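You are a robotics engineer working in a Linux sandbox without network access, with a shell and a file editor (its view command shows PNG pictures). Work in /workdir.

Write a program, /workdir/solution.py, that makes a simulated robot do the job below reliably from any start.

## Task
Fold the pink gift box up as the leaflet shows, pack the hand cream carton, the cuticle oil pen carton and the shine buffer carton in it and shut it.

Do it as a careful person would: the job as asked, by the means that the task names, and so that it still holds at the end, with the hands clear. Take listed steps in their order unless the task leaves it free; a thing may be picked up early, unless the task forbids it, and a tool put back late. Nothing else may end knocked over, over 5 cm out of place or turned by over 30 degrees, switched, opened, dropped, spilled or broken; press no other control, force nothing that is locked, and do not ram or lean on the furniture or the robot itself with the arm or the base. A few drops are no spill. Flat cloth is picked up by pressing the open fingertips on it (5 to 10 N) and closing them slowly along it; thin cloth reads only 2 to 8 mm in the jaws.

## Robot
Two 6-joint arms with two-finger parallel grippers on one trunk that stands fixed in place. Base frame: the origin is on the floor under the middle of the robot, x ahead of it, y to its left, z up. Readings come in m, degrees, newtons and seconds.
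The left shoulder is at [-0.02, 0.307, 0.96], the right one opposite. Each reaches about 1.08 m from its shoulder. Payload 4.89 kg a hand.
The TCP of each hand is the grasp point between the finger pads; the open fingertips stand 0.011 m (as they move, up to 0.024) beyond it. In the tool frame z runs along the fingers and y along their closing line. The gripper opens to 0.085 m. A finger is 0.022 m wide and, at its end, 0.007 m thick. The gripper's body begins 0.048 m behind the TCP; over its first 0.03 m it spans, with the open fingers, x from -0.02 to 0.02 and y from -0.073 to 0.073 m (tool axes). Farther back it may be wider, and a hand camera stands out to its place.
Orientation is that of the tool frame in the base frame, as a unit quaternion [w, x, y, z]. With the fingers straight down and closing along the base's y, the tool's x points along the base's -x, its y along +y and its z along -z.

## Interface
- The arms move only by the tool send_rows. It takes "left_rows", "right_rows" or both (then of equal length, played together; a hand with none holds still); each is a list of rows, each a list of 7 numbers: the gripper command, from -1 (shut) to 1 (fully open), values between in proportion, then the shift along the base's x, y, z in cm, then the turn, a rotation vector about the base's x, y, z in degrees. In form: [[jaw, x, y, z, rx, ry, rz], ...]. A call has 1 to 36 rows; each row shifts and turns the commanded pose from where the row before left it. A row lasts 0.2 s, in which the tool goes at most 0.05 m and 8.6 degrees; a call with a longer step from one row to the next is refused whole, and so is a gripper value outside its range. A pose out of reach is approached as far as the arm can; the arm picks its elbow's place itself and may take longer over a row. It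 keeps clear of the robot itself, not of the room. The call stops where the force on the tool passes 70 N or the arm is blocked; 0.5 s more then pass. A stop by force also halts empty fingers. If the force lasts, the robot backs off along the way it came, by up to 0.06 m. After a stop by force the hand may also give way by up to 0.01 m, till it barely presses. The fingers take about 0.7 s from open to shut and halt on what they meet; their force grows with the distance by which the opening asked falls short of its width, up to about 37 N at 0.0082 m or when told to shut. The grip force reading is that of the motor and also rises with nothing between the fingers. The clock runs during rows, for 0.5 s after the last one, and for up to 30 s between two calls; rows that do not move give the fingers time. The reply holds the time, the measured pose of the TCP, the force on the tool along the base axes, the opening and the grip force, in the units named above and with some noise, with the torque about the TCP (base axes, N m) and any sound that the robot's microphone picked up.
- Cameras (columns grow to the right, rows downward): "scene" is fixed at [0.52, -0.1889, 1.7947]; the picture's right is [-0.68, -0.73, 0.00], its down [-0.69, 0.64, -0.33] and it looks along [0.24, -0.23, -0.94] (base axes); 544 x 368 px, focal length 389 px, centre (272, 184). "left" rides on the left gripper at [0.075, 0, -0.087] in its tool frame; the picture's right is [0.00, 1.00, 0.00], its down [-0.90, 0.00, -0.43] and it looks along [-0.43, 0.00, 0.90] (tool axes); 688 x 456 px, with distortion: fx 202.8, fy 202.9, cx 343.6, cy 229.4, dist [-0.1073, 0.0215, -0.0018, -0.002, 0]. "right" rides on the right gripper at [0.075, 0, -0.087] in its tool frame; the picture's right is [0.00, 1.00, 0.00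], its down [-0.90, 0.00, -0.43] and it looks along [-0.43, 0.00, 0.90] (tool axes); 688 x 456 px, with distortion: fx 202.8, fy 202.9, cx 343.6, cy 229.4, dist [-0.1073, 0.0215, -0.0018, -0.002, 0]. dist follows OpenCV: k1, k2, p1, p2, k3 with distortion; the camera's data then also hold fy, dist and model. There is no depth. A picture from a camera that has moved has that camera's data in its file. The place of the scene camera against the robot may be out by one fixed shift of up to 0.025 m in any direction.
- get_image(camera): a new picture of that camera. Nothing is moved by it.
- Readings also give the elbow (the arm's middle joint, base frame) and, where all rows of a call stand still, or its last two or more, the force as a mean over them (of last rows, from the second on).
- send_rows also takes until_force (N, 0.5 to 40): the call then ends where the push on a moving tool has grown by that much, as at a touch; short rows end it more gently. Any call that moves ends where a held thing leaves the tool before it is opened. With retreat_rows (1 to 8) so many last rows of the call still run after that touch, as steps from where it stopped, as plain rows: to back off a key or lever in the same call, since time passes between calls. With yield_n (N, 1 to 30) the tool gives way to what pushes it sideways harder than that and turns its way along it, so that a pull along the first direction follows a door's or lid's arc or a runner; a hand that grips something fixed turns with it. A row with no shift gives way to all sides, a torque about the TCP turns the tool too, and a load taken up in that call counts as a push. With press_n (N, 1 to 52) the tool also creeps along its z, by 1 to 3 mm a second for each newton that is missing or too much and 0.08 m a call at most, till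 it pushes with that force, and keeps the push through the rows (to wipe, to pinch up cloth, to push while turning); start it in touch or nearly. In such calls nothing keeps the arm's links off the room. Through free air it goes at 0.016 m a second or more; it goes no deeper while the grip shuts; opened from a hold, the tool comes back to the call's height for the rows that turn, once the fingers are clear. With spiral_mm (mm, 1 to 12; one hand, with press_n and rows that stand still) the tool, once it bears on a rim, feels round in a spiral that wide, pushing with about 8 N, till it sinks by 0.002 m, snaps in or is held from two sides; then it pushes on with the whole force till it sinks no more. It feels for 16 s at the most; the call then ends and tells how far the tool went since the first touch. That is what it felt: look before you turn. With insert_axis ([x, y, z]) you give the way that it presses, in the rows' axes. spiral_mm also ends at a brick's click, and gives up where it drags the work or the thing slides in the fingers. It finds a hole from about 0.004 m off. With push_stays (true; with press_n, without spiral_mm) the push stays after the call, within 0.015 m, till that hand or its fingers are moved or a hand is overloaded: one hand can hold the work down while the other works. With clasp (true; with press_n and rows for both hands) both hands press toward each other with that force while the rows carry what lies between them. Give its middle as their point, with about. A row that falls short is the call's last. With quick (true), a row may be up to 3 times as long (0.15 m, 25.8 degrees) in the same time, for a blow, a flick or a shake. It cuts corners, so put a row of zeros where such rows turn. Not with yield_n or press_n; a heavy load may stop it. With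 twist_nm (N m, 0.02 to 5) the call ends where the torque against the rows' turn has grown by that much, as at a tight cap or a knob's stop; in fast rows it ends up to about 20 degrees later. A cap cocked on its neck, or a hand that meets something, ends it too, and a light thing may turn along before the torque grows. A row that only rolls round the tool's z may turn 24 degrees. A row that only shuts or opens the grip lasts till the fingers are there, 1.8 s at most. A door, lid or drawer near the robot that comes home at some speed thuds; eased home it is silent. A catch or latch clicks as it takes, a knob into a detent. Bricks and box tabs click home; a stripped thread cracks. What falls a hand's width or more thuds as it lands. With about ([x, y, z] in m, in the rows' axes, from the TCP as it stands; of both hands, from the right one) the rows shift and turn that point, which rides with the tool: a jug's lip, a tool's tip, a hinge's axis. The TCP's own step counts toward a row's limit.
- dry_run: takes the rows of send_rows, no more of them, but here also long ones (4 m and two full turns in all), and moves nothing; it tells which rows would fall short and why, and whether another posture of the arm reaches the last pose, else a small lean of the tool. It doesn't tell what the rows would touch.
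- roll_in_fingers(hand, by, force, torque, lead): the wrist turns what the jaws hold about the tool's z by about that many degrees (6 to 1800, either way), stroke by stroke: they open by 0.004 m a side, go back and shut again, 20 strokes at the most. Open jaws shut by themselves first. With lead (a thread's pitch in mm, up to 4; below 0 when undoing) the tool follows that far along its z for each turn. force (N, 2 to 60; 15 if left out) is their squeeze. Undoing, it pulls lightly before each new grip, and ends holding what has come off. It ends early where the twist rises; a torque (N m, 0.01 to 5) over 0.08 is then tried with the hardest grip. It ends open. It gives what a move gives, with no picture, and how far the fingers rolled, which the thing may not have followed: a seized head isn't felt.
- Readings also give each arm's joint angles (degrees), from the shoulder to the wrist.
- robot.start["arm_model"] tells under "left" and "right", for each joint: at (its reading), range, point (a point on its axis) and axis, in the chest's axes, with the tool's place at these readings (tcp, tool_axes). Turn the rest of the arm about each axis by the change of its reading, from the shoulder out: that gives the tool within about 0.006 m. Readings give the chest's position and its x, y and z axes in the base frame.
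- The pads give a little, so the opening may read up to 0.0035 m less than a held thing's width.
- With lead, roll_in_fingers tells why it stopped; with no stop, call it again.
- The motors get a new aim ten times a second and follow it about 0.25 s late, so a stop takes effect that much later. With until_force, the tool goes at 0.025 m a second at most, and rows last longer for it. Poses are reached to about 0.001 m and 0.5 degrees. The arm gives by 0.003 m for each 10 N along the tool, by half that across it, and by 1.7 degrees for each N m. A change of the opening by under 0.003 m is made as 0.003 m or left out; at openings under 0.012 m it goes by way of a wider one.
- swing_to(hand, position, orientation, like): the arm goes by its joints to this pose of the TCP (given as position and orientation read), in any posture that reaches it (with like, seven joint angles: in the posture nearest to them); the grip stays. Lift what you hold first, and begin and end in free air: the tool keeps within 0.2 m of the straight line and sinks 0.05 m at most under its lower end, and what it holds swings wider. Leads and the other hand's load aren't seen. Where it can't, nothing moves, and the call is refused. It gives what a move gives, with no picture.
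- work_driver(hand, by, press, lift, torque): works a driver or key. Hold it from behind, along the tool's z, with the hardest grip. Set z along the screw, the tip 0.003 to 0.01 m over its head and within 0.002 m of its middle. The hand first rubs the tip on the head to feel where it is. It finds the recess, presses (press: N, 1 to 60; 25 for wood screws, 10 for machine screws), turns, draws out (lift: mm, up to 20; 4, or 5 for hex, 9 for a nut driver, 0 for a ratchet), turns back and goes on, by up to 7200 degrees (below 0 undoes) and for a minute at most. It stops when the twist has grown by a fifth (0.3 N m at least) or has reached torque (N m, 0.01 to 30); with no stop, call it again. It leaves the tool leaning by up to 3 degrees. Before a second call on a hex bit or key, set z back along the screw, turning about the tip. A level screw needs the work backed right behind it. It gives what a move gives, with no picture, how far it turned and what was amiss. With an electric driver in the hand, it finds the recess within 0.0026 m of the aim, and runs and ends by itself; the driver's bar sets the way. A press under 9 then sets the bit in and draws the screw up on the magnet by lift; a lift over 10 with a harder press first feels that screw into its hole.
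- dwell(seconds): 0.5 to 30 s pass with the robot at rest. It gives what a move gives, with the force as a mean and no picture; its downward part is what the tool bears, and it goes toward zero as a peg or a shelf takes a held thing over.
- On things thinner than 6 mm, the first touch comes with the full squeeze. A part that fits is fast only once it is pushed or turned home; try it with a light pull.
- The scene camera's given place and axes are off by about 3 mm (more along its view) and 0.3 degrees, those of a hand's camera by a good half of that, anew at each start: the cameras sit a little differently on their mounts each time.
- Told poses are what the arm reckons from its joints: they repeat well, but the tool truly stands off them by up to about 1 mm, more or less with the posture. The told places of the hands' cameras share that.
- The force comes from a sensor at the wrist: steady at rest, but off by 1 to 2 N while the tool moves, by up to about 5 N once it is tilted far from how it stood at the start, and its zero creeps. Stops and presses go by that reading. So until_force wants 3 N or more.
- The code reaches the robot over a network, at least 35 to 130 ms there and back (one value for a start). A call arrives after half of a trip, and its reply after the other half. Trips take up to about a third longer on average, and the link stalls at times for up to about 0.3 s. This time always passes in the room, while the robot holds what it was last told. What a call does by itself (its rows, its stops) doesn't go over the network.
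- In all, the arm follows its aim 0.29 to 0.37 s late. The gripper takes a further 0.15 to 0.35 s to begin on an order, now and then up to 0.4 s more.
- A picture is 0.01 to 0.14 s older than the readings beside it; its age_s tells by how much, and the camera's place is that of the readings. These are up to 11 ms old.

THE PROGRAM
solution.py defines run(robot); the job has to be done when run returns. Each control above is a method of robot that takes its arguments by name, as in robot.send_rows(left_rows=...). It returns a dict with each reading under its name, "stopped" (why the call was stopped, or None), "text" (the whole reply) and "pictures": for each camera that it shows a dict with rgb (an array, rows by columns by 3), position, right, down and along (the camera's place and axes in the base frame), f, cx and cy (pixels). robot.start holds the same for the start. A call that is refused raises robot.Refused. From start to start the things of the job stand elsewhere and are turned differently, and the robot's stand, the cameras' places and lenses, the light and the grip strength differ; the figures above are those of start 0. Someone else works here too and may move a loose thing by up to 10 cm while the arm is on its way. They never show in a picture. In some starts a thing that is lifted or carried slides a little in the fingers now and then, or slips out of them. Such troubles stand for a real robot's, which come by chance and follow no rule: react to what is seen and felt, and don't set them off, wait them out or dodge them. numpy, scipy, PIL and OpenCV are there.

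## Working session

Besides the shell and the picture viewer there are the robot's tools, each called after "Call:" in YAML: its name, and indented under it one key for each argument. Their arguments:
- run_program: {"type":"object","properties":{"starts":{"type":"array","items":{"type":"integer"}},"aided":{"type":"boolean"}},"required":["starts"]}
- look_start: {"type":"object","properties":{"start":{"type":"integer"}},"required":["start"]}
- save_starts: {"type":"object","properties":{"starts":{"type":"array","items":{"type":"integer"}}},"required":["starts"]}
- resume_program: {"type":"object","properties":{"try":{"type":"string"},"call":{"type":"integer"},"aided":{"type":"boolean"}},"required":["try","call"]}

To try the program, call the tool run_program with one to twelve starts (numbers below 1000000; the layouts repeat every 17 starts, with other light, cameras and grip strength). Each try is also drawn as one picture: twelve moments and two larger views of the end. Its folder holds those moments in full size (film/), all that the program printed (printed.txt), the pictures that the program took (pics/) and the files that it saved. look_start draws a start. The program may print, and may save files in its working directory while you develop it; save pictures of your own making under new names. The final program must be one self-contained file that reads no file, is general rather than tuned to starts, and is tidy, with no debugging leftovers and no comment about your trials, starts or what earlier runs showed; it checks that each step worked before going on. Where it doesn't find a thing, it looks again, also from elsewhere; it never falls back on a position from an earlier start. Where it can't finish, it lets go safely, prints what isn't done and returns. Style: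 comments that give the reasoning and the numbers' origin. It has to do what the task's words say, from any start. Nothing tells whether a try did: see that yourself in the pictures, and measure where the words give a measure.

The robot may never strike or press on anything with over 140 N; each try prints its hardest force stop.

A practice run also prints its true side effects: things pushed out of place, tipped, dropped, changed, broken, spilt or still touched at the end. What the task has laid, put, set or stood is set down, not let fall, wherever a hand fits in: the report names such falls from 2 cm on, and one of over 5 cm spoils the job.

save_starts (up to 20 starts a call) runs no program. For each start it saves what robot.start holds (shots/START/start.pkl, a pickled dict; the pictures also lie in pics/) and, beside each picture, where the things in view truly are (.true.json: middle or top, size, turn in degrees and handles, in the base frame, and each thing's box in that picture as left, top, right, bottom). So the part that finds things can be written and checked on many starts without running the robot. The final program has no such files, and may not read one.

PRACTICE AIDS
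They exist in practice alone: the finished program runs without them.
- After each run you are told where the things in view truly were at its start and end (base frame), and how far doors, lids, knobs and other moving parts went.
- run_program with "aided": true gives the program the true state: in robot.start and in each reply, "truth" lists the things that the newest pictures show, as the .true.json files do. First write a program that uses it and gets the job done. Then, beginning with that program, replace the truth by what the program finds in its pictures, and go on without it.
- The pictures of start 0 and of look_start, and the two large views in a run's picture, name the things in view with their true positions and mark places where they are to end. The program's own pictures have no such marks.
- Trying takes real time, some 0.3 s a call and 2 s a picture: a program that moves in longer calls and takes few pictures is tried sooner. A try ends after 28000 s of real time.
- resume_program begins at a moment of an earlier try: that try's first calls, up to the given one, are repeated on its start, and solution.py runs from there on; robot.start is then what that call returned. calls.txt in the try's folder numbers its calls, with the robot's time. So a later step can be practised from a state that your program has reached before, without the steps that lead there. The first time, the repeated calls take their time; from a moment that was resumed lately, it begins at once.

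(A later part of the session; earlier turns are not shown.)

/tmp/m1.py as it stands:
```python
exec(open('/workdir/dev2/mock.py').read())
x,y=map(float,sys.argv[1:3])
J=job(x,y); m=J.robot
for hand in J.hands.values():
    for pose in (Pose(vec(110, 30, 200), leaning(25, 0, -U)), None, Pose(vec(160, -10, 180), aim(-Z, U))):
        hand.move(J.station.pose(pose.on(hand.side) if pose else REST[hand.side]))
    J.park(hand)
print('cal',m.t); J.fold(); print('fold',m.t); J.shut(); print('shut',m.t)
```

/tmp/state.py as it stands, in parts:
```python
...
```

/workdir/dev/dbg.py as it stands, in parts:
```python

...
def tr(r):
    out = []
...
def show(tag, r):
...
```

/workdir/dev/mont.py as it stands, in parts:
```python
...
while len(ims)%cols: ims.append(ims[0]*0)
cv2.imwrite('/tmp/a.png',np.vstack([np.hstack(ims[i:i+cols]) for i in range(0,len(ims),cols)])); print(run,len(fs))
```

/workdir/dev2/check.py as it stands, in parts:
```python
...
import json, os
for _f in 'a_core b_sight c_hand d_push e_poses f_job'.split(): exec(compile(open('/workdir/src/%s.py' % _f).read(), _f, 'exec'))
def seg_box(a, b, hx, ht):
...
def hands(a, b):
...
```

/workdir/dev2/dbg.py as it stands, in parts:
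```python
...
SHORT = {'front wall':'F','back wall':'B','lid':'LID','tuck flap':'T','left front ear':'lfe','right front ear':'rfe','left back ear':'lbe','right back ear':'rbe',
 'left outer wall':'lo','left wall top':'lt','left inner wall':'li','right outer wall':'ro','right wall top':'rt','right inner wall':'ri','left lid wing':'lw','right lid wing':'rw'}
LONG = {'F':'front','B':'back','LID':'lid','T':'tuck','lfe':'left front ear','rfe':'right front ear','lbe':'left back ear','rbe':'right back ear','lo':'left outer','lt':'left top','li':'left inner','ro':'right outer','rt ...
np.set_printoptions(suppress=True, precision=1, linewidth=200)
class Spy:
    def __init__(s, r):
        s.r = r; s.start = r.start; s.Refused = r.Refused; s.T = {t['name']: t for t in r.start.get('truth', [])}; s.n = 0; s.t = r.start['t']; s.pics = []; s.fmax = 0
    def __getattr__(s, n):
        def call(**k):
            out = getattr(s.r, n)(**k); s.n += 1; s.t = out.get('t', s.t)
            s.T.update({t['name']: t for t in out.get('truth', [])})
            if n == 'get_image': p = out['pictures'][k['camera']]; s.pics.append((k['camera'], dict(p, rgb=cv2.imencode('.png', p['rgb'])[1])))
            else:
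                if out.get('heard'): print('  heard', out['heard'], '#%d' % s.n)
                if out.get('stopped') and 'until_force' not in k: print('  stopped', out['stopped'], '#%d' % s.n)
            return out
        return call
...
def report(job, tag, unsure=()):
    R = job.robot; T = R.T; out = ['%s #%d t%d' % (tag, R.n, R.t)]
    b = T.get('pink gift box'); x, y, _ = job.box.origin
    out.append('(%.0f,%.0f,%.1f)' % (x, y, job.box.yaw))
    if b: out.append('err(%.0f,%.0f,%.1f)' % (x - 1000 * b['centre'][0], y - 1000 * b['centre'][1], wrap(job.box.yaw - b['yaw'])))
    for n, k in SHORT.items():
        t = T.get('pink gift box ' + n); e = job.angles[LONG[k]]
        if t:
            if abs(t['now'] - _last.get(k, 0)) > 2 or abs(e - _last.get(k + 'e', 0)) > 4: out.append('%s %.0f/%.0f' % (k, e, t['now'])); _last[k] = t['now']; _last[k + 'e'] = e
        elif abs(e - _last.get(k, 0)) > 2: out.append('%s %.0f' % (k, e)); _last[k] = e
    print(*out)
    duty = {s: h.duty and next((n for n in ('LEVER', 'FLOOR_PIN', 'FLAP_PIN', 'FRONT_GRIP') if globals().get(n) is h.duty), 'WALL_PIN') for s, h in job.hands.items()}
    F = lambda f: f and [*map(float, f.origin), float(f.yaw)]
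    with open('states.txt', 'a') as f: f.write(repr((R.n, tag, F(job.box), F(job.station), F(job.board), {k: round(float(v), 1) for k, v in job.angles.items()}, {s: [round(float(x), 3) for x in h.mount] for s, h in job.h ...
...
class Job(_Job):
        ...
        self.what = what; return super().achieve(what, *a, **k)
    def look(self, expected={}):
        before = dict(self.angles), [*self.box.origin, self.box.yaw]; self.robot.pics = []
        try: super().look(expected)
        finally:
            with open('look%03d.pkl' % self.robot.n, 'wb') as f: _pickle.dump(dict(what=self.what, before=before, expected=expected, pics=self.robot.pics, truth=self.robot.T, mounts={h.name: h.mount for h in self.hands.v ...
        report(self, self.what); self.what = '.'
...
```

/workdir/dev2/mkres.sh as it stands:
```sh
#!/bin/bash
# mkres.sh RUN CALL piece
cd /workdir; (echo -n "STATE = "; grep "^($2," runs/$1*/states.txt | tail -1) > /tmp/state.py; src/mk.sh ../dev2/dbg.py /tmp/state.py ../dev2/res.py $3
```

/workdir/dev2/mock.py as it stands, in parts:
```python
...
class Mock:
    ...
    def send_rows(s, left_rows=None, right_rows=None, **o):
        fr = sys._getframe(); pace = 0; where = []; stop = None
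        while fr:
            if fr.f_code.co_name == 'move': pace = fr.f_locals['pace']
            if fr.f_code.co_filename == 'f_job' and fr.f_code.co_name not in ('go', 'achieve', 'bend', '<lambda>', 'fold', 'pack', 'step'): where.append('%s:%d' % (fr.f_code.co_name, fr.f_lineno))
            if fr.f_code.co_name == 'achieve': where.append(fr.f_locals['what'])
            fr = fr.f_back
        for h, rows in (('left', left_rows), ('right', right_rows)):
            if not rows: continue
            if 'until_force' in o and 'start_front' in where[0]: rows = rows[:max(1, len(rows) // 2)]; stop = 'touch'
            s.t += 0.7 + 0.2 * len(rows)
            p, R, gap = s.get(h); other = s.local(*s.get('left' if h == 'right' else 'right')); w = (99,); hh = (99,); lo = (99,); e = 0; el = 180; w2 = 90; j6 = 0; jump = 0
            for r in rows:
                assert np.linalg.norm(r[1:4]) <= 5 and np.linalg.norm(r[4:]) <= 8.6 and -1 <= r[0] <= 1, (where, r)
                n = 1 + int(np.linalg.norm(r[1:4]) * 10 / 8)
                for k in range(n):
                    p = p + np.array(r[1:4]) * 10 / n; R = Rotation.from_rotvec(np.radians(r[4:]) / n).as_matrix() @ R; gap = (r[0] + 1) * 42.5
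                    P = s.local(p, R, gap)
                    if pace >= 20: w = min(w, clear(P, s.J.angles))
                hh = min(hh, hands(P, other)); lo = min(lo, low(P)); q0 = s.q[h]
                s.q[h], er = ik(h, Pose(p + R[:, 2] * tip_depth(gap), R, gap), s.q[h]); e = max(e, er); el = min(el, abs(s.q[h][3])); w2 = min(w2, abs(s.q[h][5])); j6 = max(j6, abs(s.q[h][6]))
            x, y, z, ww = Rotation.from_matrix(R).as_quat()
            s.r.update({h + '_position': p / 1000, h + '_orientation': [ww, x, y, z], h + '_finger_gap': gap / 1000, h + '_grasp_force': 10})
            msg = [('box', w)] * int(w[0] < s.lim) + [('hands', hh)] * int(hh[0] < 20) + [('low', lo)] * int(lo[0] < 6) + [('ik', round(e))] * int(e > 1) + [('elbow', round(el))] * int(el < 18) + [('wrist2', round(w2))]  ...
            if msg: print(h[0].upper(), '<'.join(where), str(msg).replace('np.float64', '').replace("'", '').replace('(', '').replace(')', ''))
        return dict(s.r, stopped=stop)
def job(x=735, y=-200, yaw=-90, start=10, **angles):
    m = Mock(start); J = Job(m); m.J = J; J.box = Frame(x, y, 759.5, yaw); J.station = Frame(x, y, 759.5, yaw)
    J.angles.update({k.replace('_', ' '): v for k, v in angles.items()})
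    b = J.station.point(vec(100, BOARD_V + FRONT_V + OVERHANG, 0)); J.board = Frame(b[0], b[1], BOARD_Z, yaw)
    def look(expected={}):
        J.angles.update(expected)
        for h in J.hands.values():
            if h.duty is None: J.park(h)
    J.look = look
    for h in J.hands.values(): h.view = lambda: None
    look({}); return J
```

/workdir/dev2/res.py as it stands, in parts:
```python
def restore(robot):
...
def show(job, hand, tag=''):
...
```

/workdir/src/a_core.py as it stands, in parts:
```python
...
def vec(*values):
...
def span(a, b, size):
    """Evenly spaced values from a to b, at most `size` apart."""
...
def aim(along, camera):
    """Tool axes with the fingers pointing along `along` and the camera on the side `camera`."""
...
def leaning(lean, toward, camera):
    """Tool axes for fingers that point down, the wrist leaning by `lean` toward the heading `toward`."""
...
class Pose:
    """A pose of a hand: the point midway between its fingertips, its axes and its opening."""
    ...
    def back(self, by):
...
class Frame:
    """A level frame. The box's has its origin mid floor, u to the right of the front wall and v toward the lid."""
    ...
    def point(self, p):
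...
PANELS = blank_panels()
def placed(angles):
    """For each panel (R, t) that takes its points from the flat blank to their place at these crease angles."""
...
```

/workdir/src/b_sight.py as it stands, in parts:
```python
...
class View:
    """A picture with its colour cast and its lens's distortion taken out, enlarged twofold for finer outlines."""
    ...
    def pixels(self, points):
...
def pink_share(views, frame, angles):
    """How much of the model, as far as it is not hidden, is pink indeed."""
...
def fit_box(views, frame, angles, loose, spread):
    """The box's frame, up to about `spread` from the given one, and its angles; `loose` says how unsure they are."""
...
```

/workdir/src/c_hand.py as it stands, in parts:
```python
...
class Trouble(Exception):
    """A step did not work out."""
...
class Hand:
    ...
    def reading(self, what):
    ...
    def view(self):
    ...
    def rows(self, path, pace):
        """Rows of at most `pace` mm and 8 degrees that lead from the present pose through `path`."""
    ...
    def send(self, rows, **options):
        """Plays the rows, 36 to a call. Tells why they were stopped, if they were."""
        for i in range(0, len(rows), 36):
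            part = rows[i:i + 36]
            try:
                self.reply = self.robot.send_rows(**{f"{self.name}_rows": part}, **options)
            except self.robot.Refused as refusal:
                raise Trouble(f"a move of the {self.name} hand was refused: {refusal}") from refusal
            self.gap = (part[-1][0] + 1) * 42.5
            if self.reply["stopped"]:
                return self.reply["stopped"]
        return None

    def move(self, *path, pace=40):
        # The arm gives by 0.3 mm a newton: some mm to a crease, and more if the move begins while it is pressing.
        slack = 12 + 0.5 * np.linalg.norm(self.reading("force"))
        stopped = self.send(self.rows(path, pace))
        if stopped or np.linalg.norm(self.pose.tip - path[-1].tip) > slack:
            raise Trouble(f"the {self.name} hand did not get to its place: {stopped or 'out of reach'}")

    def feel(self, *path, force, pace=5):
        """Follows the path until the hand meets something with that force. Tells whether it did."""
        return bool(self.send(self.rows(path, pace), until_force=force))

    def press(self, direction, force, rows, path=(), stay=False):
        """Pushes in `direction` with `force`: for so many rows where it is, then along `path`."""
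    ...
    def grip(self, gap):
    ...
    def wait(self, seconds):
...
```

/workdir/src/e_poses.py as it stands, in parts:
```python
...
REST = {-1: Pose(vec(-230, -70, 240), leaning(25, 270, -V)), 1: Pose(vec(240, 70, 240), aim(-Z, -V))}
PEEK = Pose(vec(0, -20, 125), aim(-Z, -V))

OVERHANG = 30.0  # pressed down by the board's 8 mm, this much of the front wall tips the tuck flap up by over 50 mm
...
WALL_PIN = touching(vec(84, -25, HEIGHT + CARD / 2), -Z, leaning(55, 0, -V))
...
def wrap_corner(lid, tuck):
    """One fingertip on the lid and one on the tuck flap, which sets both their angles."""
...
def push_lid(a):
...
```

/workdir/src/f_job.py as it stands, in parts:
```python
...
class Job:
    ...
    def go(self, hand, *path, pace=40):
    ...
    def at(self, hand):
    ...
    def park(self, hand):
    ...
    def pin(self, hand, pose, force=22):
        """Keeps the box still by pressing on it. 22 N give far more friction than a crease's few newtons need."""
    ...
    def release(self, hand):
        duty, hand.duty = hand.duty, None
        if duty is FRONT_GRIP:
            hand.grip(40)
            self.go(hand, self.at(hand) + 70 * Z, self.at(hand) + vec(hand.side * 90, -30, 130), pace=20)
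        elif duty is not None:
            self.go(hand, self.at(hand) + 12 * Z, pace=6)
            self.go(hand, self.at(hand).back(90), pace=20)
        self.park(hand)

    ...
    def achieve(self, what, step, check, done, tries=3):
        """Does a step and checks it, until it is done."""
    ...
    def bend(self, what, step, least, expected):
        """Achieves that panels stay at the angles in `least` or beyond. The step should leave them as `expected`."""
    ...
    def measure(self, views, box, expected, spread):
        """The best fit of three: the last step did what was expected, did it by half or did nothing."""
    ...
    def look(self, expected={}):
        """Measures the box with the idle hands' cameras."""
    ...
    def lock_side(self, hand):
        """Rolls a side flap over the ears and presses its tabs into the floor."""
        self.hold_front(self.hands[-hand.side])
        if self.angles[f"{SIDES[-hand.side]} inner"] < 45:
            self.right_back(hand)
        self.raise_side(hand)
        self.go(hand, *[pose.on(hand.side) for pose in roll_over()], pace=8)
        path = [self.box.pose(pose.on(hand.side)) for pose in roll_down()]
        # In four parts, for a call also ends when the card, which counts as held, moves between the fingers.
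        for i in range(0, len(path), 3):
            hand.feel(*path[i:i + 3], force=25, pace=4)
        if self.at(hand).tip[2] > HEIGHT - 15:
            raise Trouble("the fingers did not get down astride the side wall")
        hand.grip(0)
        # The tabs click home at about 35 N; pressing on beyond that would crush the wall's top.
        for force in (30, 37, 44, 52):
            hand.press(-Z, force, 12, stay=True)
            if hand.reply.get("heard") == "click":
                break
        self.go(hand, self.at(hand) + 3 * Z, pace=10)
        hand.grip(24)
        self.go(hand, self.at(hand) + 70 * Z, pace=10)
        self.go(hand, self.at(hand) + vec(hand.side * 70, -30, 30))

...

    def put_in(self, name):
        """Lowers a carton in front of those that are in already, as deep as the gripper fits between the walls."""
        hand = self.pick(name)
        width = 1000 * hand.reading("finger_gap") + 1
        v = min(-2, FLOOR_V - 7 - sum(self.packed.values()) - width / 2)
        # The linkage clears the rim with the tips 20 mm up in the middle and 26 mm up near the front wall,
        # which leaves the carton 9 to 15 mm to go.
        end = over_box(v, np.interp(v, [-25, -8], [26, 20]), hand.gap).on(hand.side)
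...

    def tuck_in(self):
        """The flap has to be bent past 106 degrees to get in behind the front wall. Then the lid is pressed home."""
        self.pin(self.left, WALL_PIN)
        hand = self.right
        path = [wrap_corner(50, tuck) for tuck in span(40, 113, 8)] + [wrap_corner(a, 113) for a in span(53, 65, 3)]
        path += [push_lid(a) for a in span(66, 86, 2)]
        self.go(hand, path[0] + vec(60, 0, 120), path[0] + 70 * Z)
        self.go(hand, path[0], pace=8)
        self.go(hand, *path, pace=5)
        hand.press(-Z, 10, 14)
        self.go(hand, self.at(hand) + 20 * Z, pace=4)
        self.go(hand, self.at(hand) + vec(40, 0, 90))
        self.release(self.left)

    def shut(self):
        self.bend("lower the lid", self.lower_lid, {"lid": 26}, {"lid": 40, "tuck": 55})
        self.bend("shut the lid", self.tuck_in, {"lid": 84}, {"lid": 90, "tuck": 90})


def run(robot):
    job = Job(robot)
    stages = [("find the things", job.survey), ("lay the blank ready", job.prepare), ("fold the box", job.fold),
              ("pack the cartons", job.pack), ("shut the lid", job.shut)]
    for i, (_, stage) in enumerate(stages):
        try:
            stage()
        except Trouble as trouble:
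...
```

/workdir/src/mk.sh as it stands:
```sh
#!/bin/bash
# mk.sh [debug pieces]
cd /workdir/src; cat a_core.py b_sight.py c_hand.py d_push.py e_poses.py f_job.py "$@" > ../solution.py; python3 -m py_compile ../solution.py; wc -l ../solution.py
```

View /workdir/runs/038_start10/film.png

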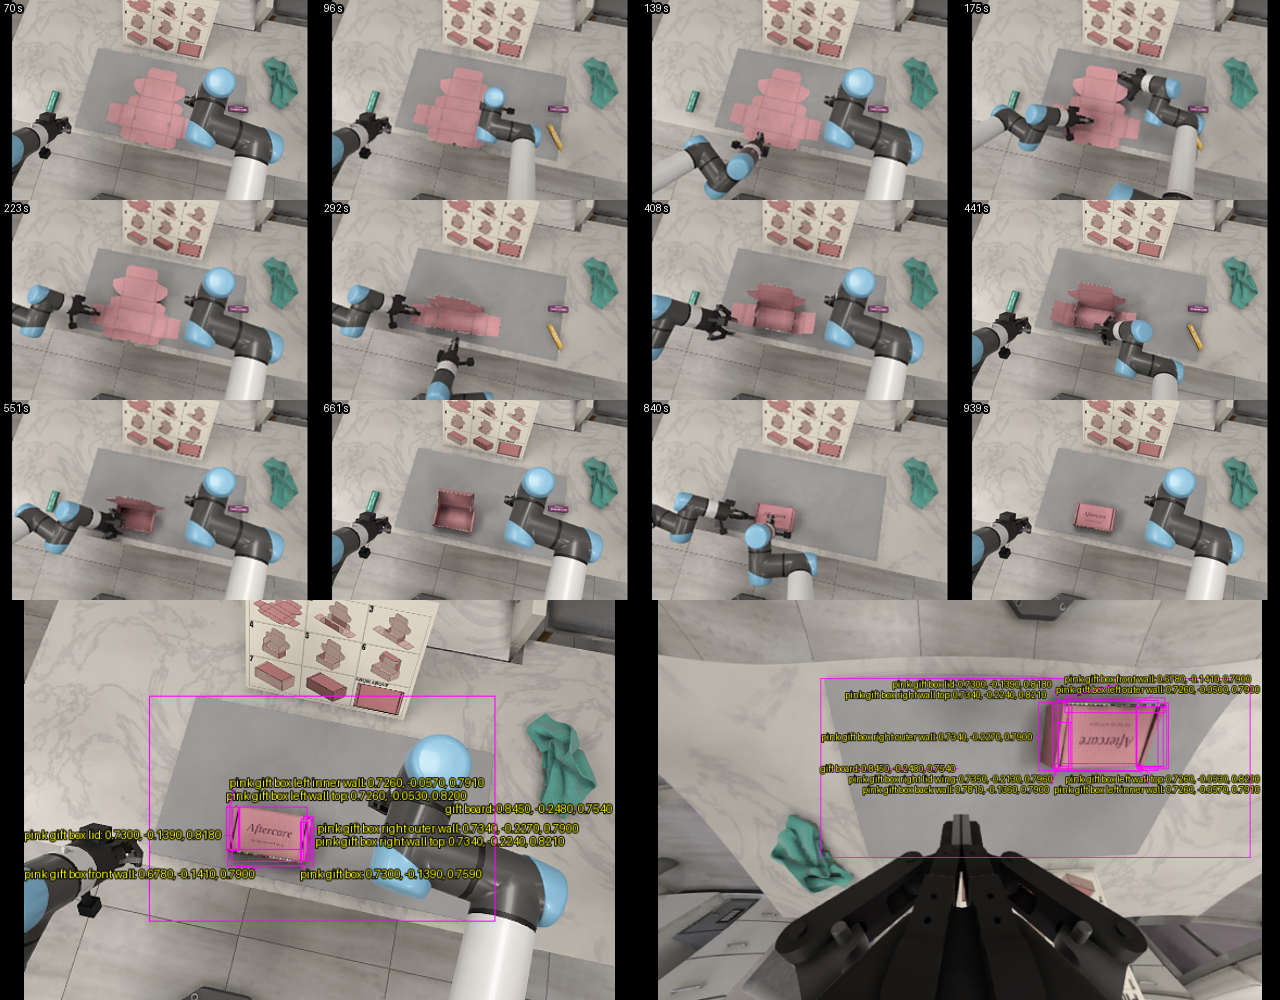

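```bash
cd /workdir && cat > dev2/lk.py <<'E'
import pickle, sys, glob
for _f in 'a_core b_sight c_hand d_push e_poses f_job'.split(): exec(compile(open('/workdir/src/%s.py' % _f).read(), _f, 'exec'))
_s = open('/workdir/dev2/dbg.py').read(); exec(_s[_s.index('SHORT ='):_s.index('class Spy')])
def load(path):
    d = pickle.load(open(path, 'rb'))
    d['views'] = [View(dict(p, rgb=cv2.imdecode(p['rgb'], 1)), d['mounts'].get(c, d['scene'])) for c, p in d['pics']]
    T = d['truth']; b = T.get('pink gift box')
    if b:
        d['frame'] = Frame(b['centre'][0] * 1000, b['centre'][1] * 1000, 759.5, b['yaw'])
        d['angles'] = {**d['before'][0], **{LONG[k]: T['pink gift box ' + n]['now'] for n, k in SHORT.items() if 'pink gift box ' + n in T}}
    return d
def remeasure(d):
    J = Job.__new__(Job); J.angles = d['before'][0]
    return J.measure(d['views'][:2], Frame(*d['before'][1]), d['expected'], 5)
def overlay(view, fits, size=(620, 460)):
    im = cv2.cvtColor(cv2.merge([view.hue, view.saturation, view.value]), cv2.COLOR_HSV2BGR); im = np.clip(im * 170, 0, 255).astype(np.uint8)
    im = cv2.resize(im, None, fx=2, fy=2); allp = []
    for (frame, angles), col in zip(fits, [(0, 255, 0), (255, 0, 0)]):
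        for name, (R, t) in placed(angles).items():
            p = view.pixels(frame.point(PANELS[name][3] @ R[:, :2].T + t)) * 2 + 0.5; allp.append(p)
            cv2.polylines(im, [np.round(p * 16).astype(np.int32)], True, col, 1, cv2.LINE_AA, 4)
    p = np.vstack(allp); c = (p.min(0) + p.max(0)) / 2; s = max((np.ptp(p, axis=0) + 80) / size)
    return cv2.warpAffine(im, np.array([[1 / s, 0, size[0] / 2 - c[0] / s], [0, 1 / s, size[1] / 2 - c[1] / s]]), size)
if __name__ == '__main__':
    ims = []
    for a in sys.argv[1:]:
        r, n = a.split(':'); d = load(glob.glob('/workdir/runs/%s*/look%03d.pkl' % (r, int(n)))[0]); fit = remeasure(d)
        print(a, {k: (round(fit[1][k]), round(d.get('angles', {}).get(k, 0))) for k in [*d['expected'], 'front', 'back', 'lid']}, 'share %.2f' % pink_share(d['views'][:2], *fit))
        ims += [overlay(v, [fit]) for v in d['views'][:2]]
    if len(ims) % 2: ims.append(ims[0] * 0)
    cv2.imwrite('/tmp/a.png', np.vstack([np.hstack(ims[i:i + 2]) for i in range(0, len(ims), 2)]))
E
python3 dev2/lk.py 038:392 038:288
```

```text
038:392 {'lid': (83, 92), 'tuck': (91, 88), 'front': (96, 89), 'back': (90, 91)} share 0.99
038:288 {'tuck': (51, 53), 'lid': (-24, -28), 'front': (88, 90), 'back': (88, 90)} share 0.99
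```

View /tmp/a.png

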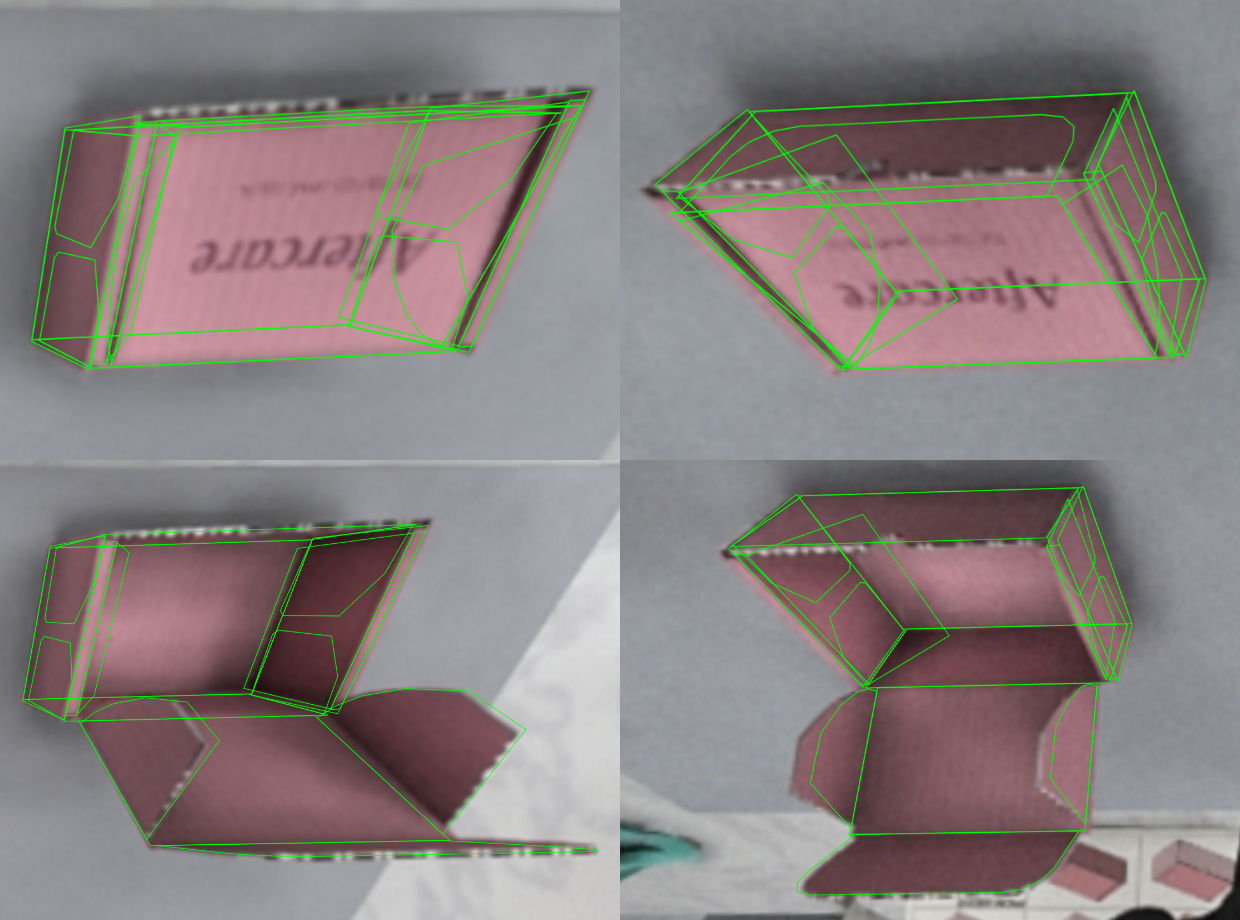

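```bash
cd /workdir && cat > /tmp/x.py <<'E'
def run(robot):
    J = restore(robot); L = J.left; L.gap = 0
    show(J, L, 'pressed'); print(L.reading('moment'), L.reading('joint angles'))
    L.send(L.rows([L.pose + 3 * Z], 10)); show(J, L, '+3')
    L.grip(24); show(J, L, 'grip')
    L.send(L.rows([L.pose + 70 * Z], 10)); show(J, L, '+70'); print([l for l in L.reply['text'].split('\n') if not l.startswith(('left_', 'right_', 'chest'))])
    L.wait(1); show(J, L, 'wait')
E
dev2/mkres.sh 038 203 /tmp/x.py
```

```text
1444 ../solution.py
```

Call:
resume_program:
  try: "038_start10"
  call: 218

```text
start 10: the program ran to its end; ended at 489 s after 4 calls; force stops 0; side effects: gift front is still touched; picture: runs/039_start10/film.png
truly, at the start (base frame, m): pink gift box middle [0.734, -0.215, 0.759], turned -91.0 degrees; hand cream carton middle [0.786, 0.14, 0.767], turned 76.0 degrees; pink gift box inside top [0.738, -0.215, 0.761], turned -91.0 degrees; cuticle oil pen carton middle [0.742, -0.612, 0.766], turned 35.0 degrees; shine buffer carton middle [0.876, -0.611, 0.766], turned -82.0 degrees; pink gift box left front ear middle [0.655, -0.107, 0.759], turned to -0.0 degrees (shut 90.0, open 0.0); pink gift box left inner wall middle [0.737, -0.029, 0.759], turned to -0.0 degrees (shut 90.0, open 0.0); pink gift box left wall top middle [0.737, -0.062, 0.759], turned to -0.0 degrees (shut 90.0, open 0.0); pink gift box left outer wall middle [0.736, -0.096, 0.759], turned to 0.0 degrees (shut 90.0, open 0.0); pink gift box front wall middle [0.653, -0.214, 0.759], turned to 0.0 degrees (shut 90.0, open 0.0); pink gift box left back ear middle [0.816, -0.109, 0.759], turned to 0.0 degrees (shut 90.0, open 0.0); pink gift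 box right inner wall middle [0.732, -0.401, 0.759], turned to -0.0 degrees (shut 90.0, open 0.0); pink gift box right front ear middle [0.652, -0.322, 0.759], turned to -0.0 degrees (shut 90.0, open 0.0); pink gift box right wall top middle [0.732, -0.368, 0.759], turned to -0.0 degrees (shut 90.0, open 0.0); pink gift box right outer wall middle [0.733, -0.334, 0.759], turned to 0.0 degrees (shut 90.0, open 0.0); pink gift box back wall middle [0.817, -0.216, 0.759], turned to -0.0 degrees (shut 90.0, open 0.0)
truly, at the end (base frame, m): pink gift box middle [0.726, -0.138, 0.76], turned -88.0 degrees; hand cream carton middle [0.73, 0.279, 0.759], turned 180.0 degrees; pink gift box inside top [0.73, -0.138, 0.762], turned -88.0 degrees; cuticle oil pen carton middle [0.742, -0.612, 0.766], turned 35.0 degrees; shine buffer carton middle [0.876, -0.611, 0.766], turned -82.0 degrees; pink gift box left wall top middle [0.724, -0.053, 0.822], turned to 79.2 degrees (shut 90.0, open 0.0); pink gift box left lid wing middle [0.778, -0.036, 0.87], turned to 1.4 degrees (shut 90.0, open 0.0); pink gift box front wall middle [0.675, -0.14, 0.791], turned to 89.0 degrees (shut 90.0, open 0.0); pink gift box right front ear middle [0.7, -0.227, 0.79], turned to 82.1 degrees (shut 90.0, open 0.0); pink gift box left inner wall middle [0.724, -0.056, 0.793], turned to 100.0 degrees (shut 90.0, open 0.0); pink gift box left outer wall middle [0.723, -0.049, 0.791], turned to 89.6 degrees (shut 90.0, open 0.0); pink gift box left back ear middle [0.753, -0.052, 0.79], turned to 89.4 degrees (shut 90.0, open 0.0); pink gift box left front ear middle [0.694, -0.054, 0.79], turned to 89.4 degrees (shut 90.0, open 0.0); pink gift box lid middle [0.782, -0.136, 0.871], turned to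 0.7 degrees (shut 90.0, open 0.0); pink gift box right outer wall middle [0.731, -0.253, 0.776], turned to 30.2 degrees (shut 90.0, open 0.0); pink gift box right back ear middle [0.76, -0.225, 0.79], turned to 80.7 degrees (shut 90.0, open 0.0)
truly, parts that move: pink gift box left front ear turns from 90 (shut) to 0 (open) degrees: -0 at the start, -0 to 90 on the way, 89.4 at the end; pink gift box left inner wall turns from 90 (shut) to 0 (open) degrees: -0 at the start, -0 to 110.4 on the way, 100 at the end; pink gift box left wall top turns from 90 (shut) to 0 (open) degrees: -0 at the start, -0 to 83.6 on the way, 79.2 at the end; pink gift box left outer wall turns from 90 (shut) to 0 (open) degrees: 0 at the start, 0 to 90.4 on the way, 89.6 at the end; pink gift box front wall turns from 90 (shut) to 0 (open) degrees: 0 at the start, 0 to 91 on the way, 89 at the end; pink gift box left back ear turns from 90 (shut) to 0 (open) degrees: 0 at the start, 0 to 90 on the way, 89.4 at the end; pink gift box right inner wall turns from 90 (shut) to 0 (open) degrees: -0 at the start, -0 to 1.3 on the way, 1.3 at the end; pink gift box right front ear turns from 90 (shut) to 0 (open) degrees: -0 at the start, -0 to 85.1 on the way, 82.1 at the end
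pressed l [-81.7  29.5  23.1] F [-10.7  -4.8  30. ] gap 9.5 None 
[ 0.2 -0.5 -0.2] [ 30.9  52.9   0.   80.3 163.9 108.2  27.8]
+3 l [-81.6  29.6  23.1] F [-10.   -4.1  23.6] gap 9.5 None 
grip l [-81.7  29.6  23.1] F [ 0.2 -1.4 -0.5] gap 24.5 None 
+70 l [-79.4  28.2  79. ] F [ 0.7 -1.3 -1.2] gap 24.5 None 
['t: 487.1', "left joints allow a turn about the tool's z of: [200.0, -140.0]"]
wait l [-79.4  28.3  78.9] F [ 0.4 -1.5 -1.1] gap 24.5 None
```

```bash
cd /workdir && grep -h ">>" runs/034*/printed.txt runs/033*/printed.txt runs/032*/printed.txt | sed 's/[0-9.-]\+/N/g' | sort | uniq -c | sort -rn | head -20
```

```text
      3   >> left hand out of reach, approached as far as the arm can: row N (row N: joint N at its end (N is at the shoulder); short by N m and N degrees)
      1   >> heard: click
```

```bash
cd /workdir && python3 - <<'E'
s=open('src/c_hand.py').read()
a=s.index("        # The arm gives by 0.3"); b=s.index("    def feel(")
s=s[:a]+'''        stopped = self.send(self.rows(path, pace))
        if stopped:
            raise Trouble(f"the {self.name} hand did not get to its place: {stopped}")

'''+s[b:]
s=s.replace('''            if self.reply["stopped"]:
                return self.reply["stopped"]
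''','''            if "out of reach" in self.reply["text"]:
                raise Trouble(f"a place was out of the {self.name} hand's reach")
            if self.reply["stopped"]:
                return self.reply["stopped"]
''')
open('src/c_hand.py','w').write(s)

s=open('src/e_poses.py').read()
s=s.replace('''PEEK = Pose(vec(0, -20, 125), aim(-Z, -V))
''','''PEEK = Pose(vec(0, -20, 125), aim(-Z, -V))  # straight down into the box
SKIM = Pose(vec(200, 60, 55), leaning(60, 0, -V))  # along the box's top, where a lid that is ajar stands out
''')
open('src/e_poses.py','w').write(s)

s=open('src/f_job.py').read()
s=s.replace("self.go(hand, self.at(hand) + 12 * Z, pace=6)\n            self.go(hand, self.at(hand).back(90), pace=20)","self.go(hand, self.at(hand) + 20 * Z, pace=6)  # up to 15 mm of this only take the push away\n            self.go(hand, self.at(hand).back(85), pace=20)")
s=s.replace("""        hand.grip(24)
        self.go(hand, self.at(hand) + 70 * Z, pace=10)""","""        hand.grip(24)
        self.go(hand, self.at(hand) + 80 * Z, pace=10)""")
a=s.index("    def tuck_in(self)"); b=s.index("def run(robot)")
s=s[:a]+'''    def tuck_in(self):
        """The flap has to be bent past 106 degrees to get in behind the front wall. Then the lid is pressed home."""
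        self.pin(self.left, WALL_PIN)
        hand, path = self.right, [push_lid(a) for a in span(66, 86, 2)]
        if self.angles["lid"] < 70:
            path[:0] = [wrap_corner(50, a) for a in span(40, 113, 8)] + [wrap_corner(a, 113) for a in span(53, 65, 3)]
        self.go(hand, path[0] + vec(60, 0, 120), path[0] + 70 * Z)
        self.go(hand, path[0], pace=8)
        self.go(hand, *path, pace=5)
        hand.press(-Z, 10, 14)
        self.go(hand, self.at(hand) + 20 * Z, pace=4)
        self.go(hand, self.at(hand) + vec(40, 0, 90))
        self.release(self.left)

    def check_shut(self):
        self.look({"lid": 90, "tuck": 90})
        self.go(self.right, SKIM)
        self.angles = fit_box([self.right.view()], self.box, self.angles, {"lid": 8}, 2)[1]
        self.park(self.right)

    def shut(self):
        self.bend("lower the lid", self.lower_lid, {"lid": 26}, {"lid": 40, "tuck": 55})
        self.achieve("shut the lid", self.tuck_in, self.check_shut, lambda: self.angles["lid"] > 85)


'''+s[b:]
open('src/f_job.py','w').write(s)
s=open('dev2/dbg.py').read()
s=s.replace("    def put_in(self, name):","""    def check_shut(self):
        super().check_shut(); T = self.robot.T
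        print('lid %.1f' % self.angles['lid'], *['%s %.0f' % (k, T['pink gift box ' + n]['now']) for n, k in SHORT.items() if 'pink gift box ' + n in T])
    def put_in(self, name):""")
open('dev2/dbg.py','w').write(s)
s=open('dev2/mock.py').read()
s=s.replace("return dict(s.r, stopped=stop)","return dict(s.r, stopped=stop, text='')").replace("    for h in J.hands.values(): h.view = lambda: None\n","    for h in J.hands.values(): h.view = lambda: None\n    globals()['fit_box'] = lambda views, box, angles, *a: (box, angles)\n")
open('dev2/mock.py','w').write(s)
E
python3 /tmp/m1.py 750 -180; src/mk.sh ../dev2/dbg.py
```

```text
cal 29.000000000000007
L right_back:437<lock_side:444<lock the left wall [box, 1.6, foll1, left wing]
fold 509.5999999999997
R tuck_in:600<shut the lid<shut:611 [box, -4.8, pad-1, tuck]
shut 574.2999999999997
1428 ../solution.py
```

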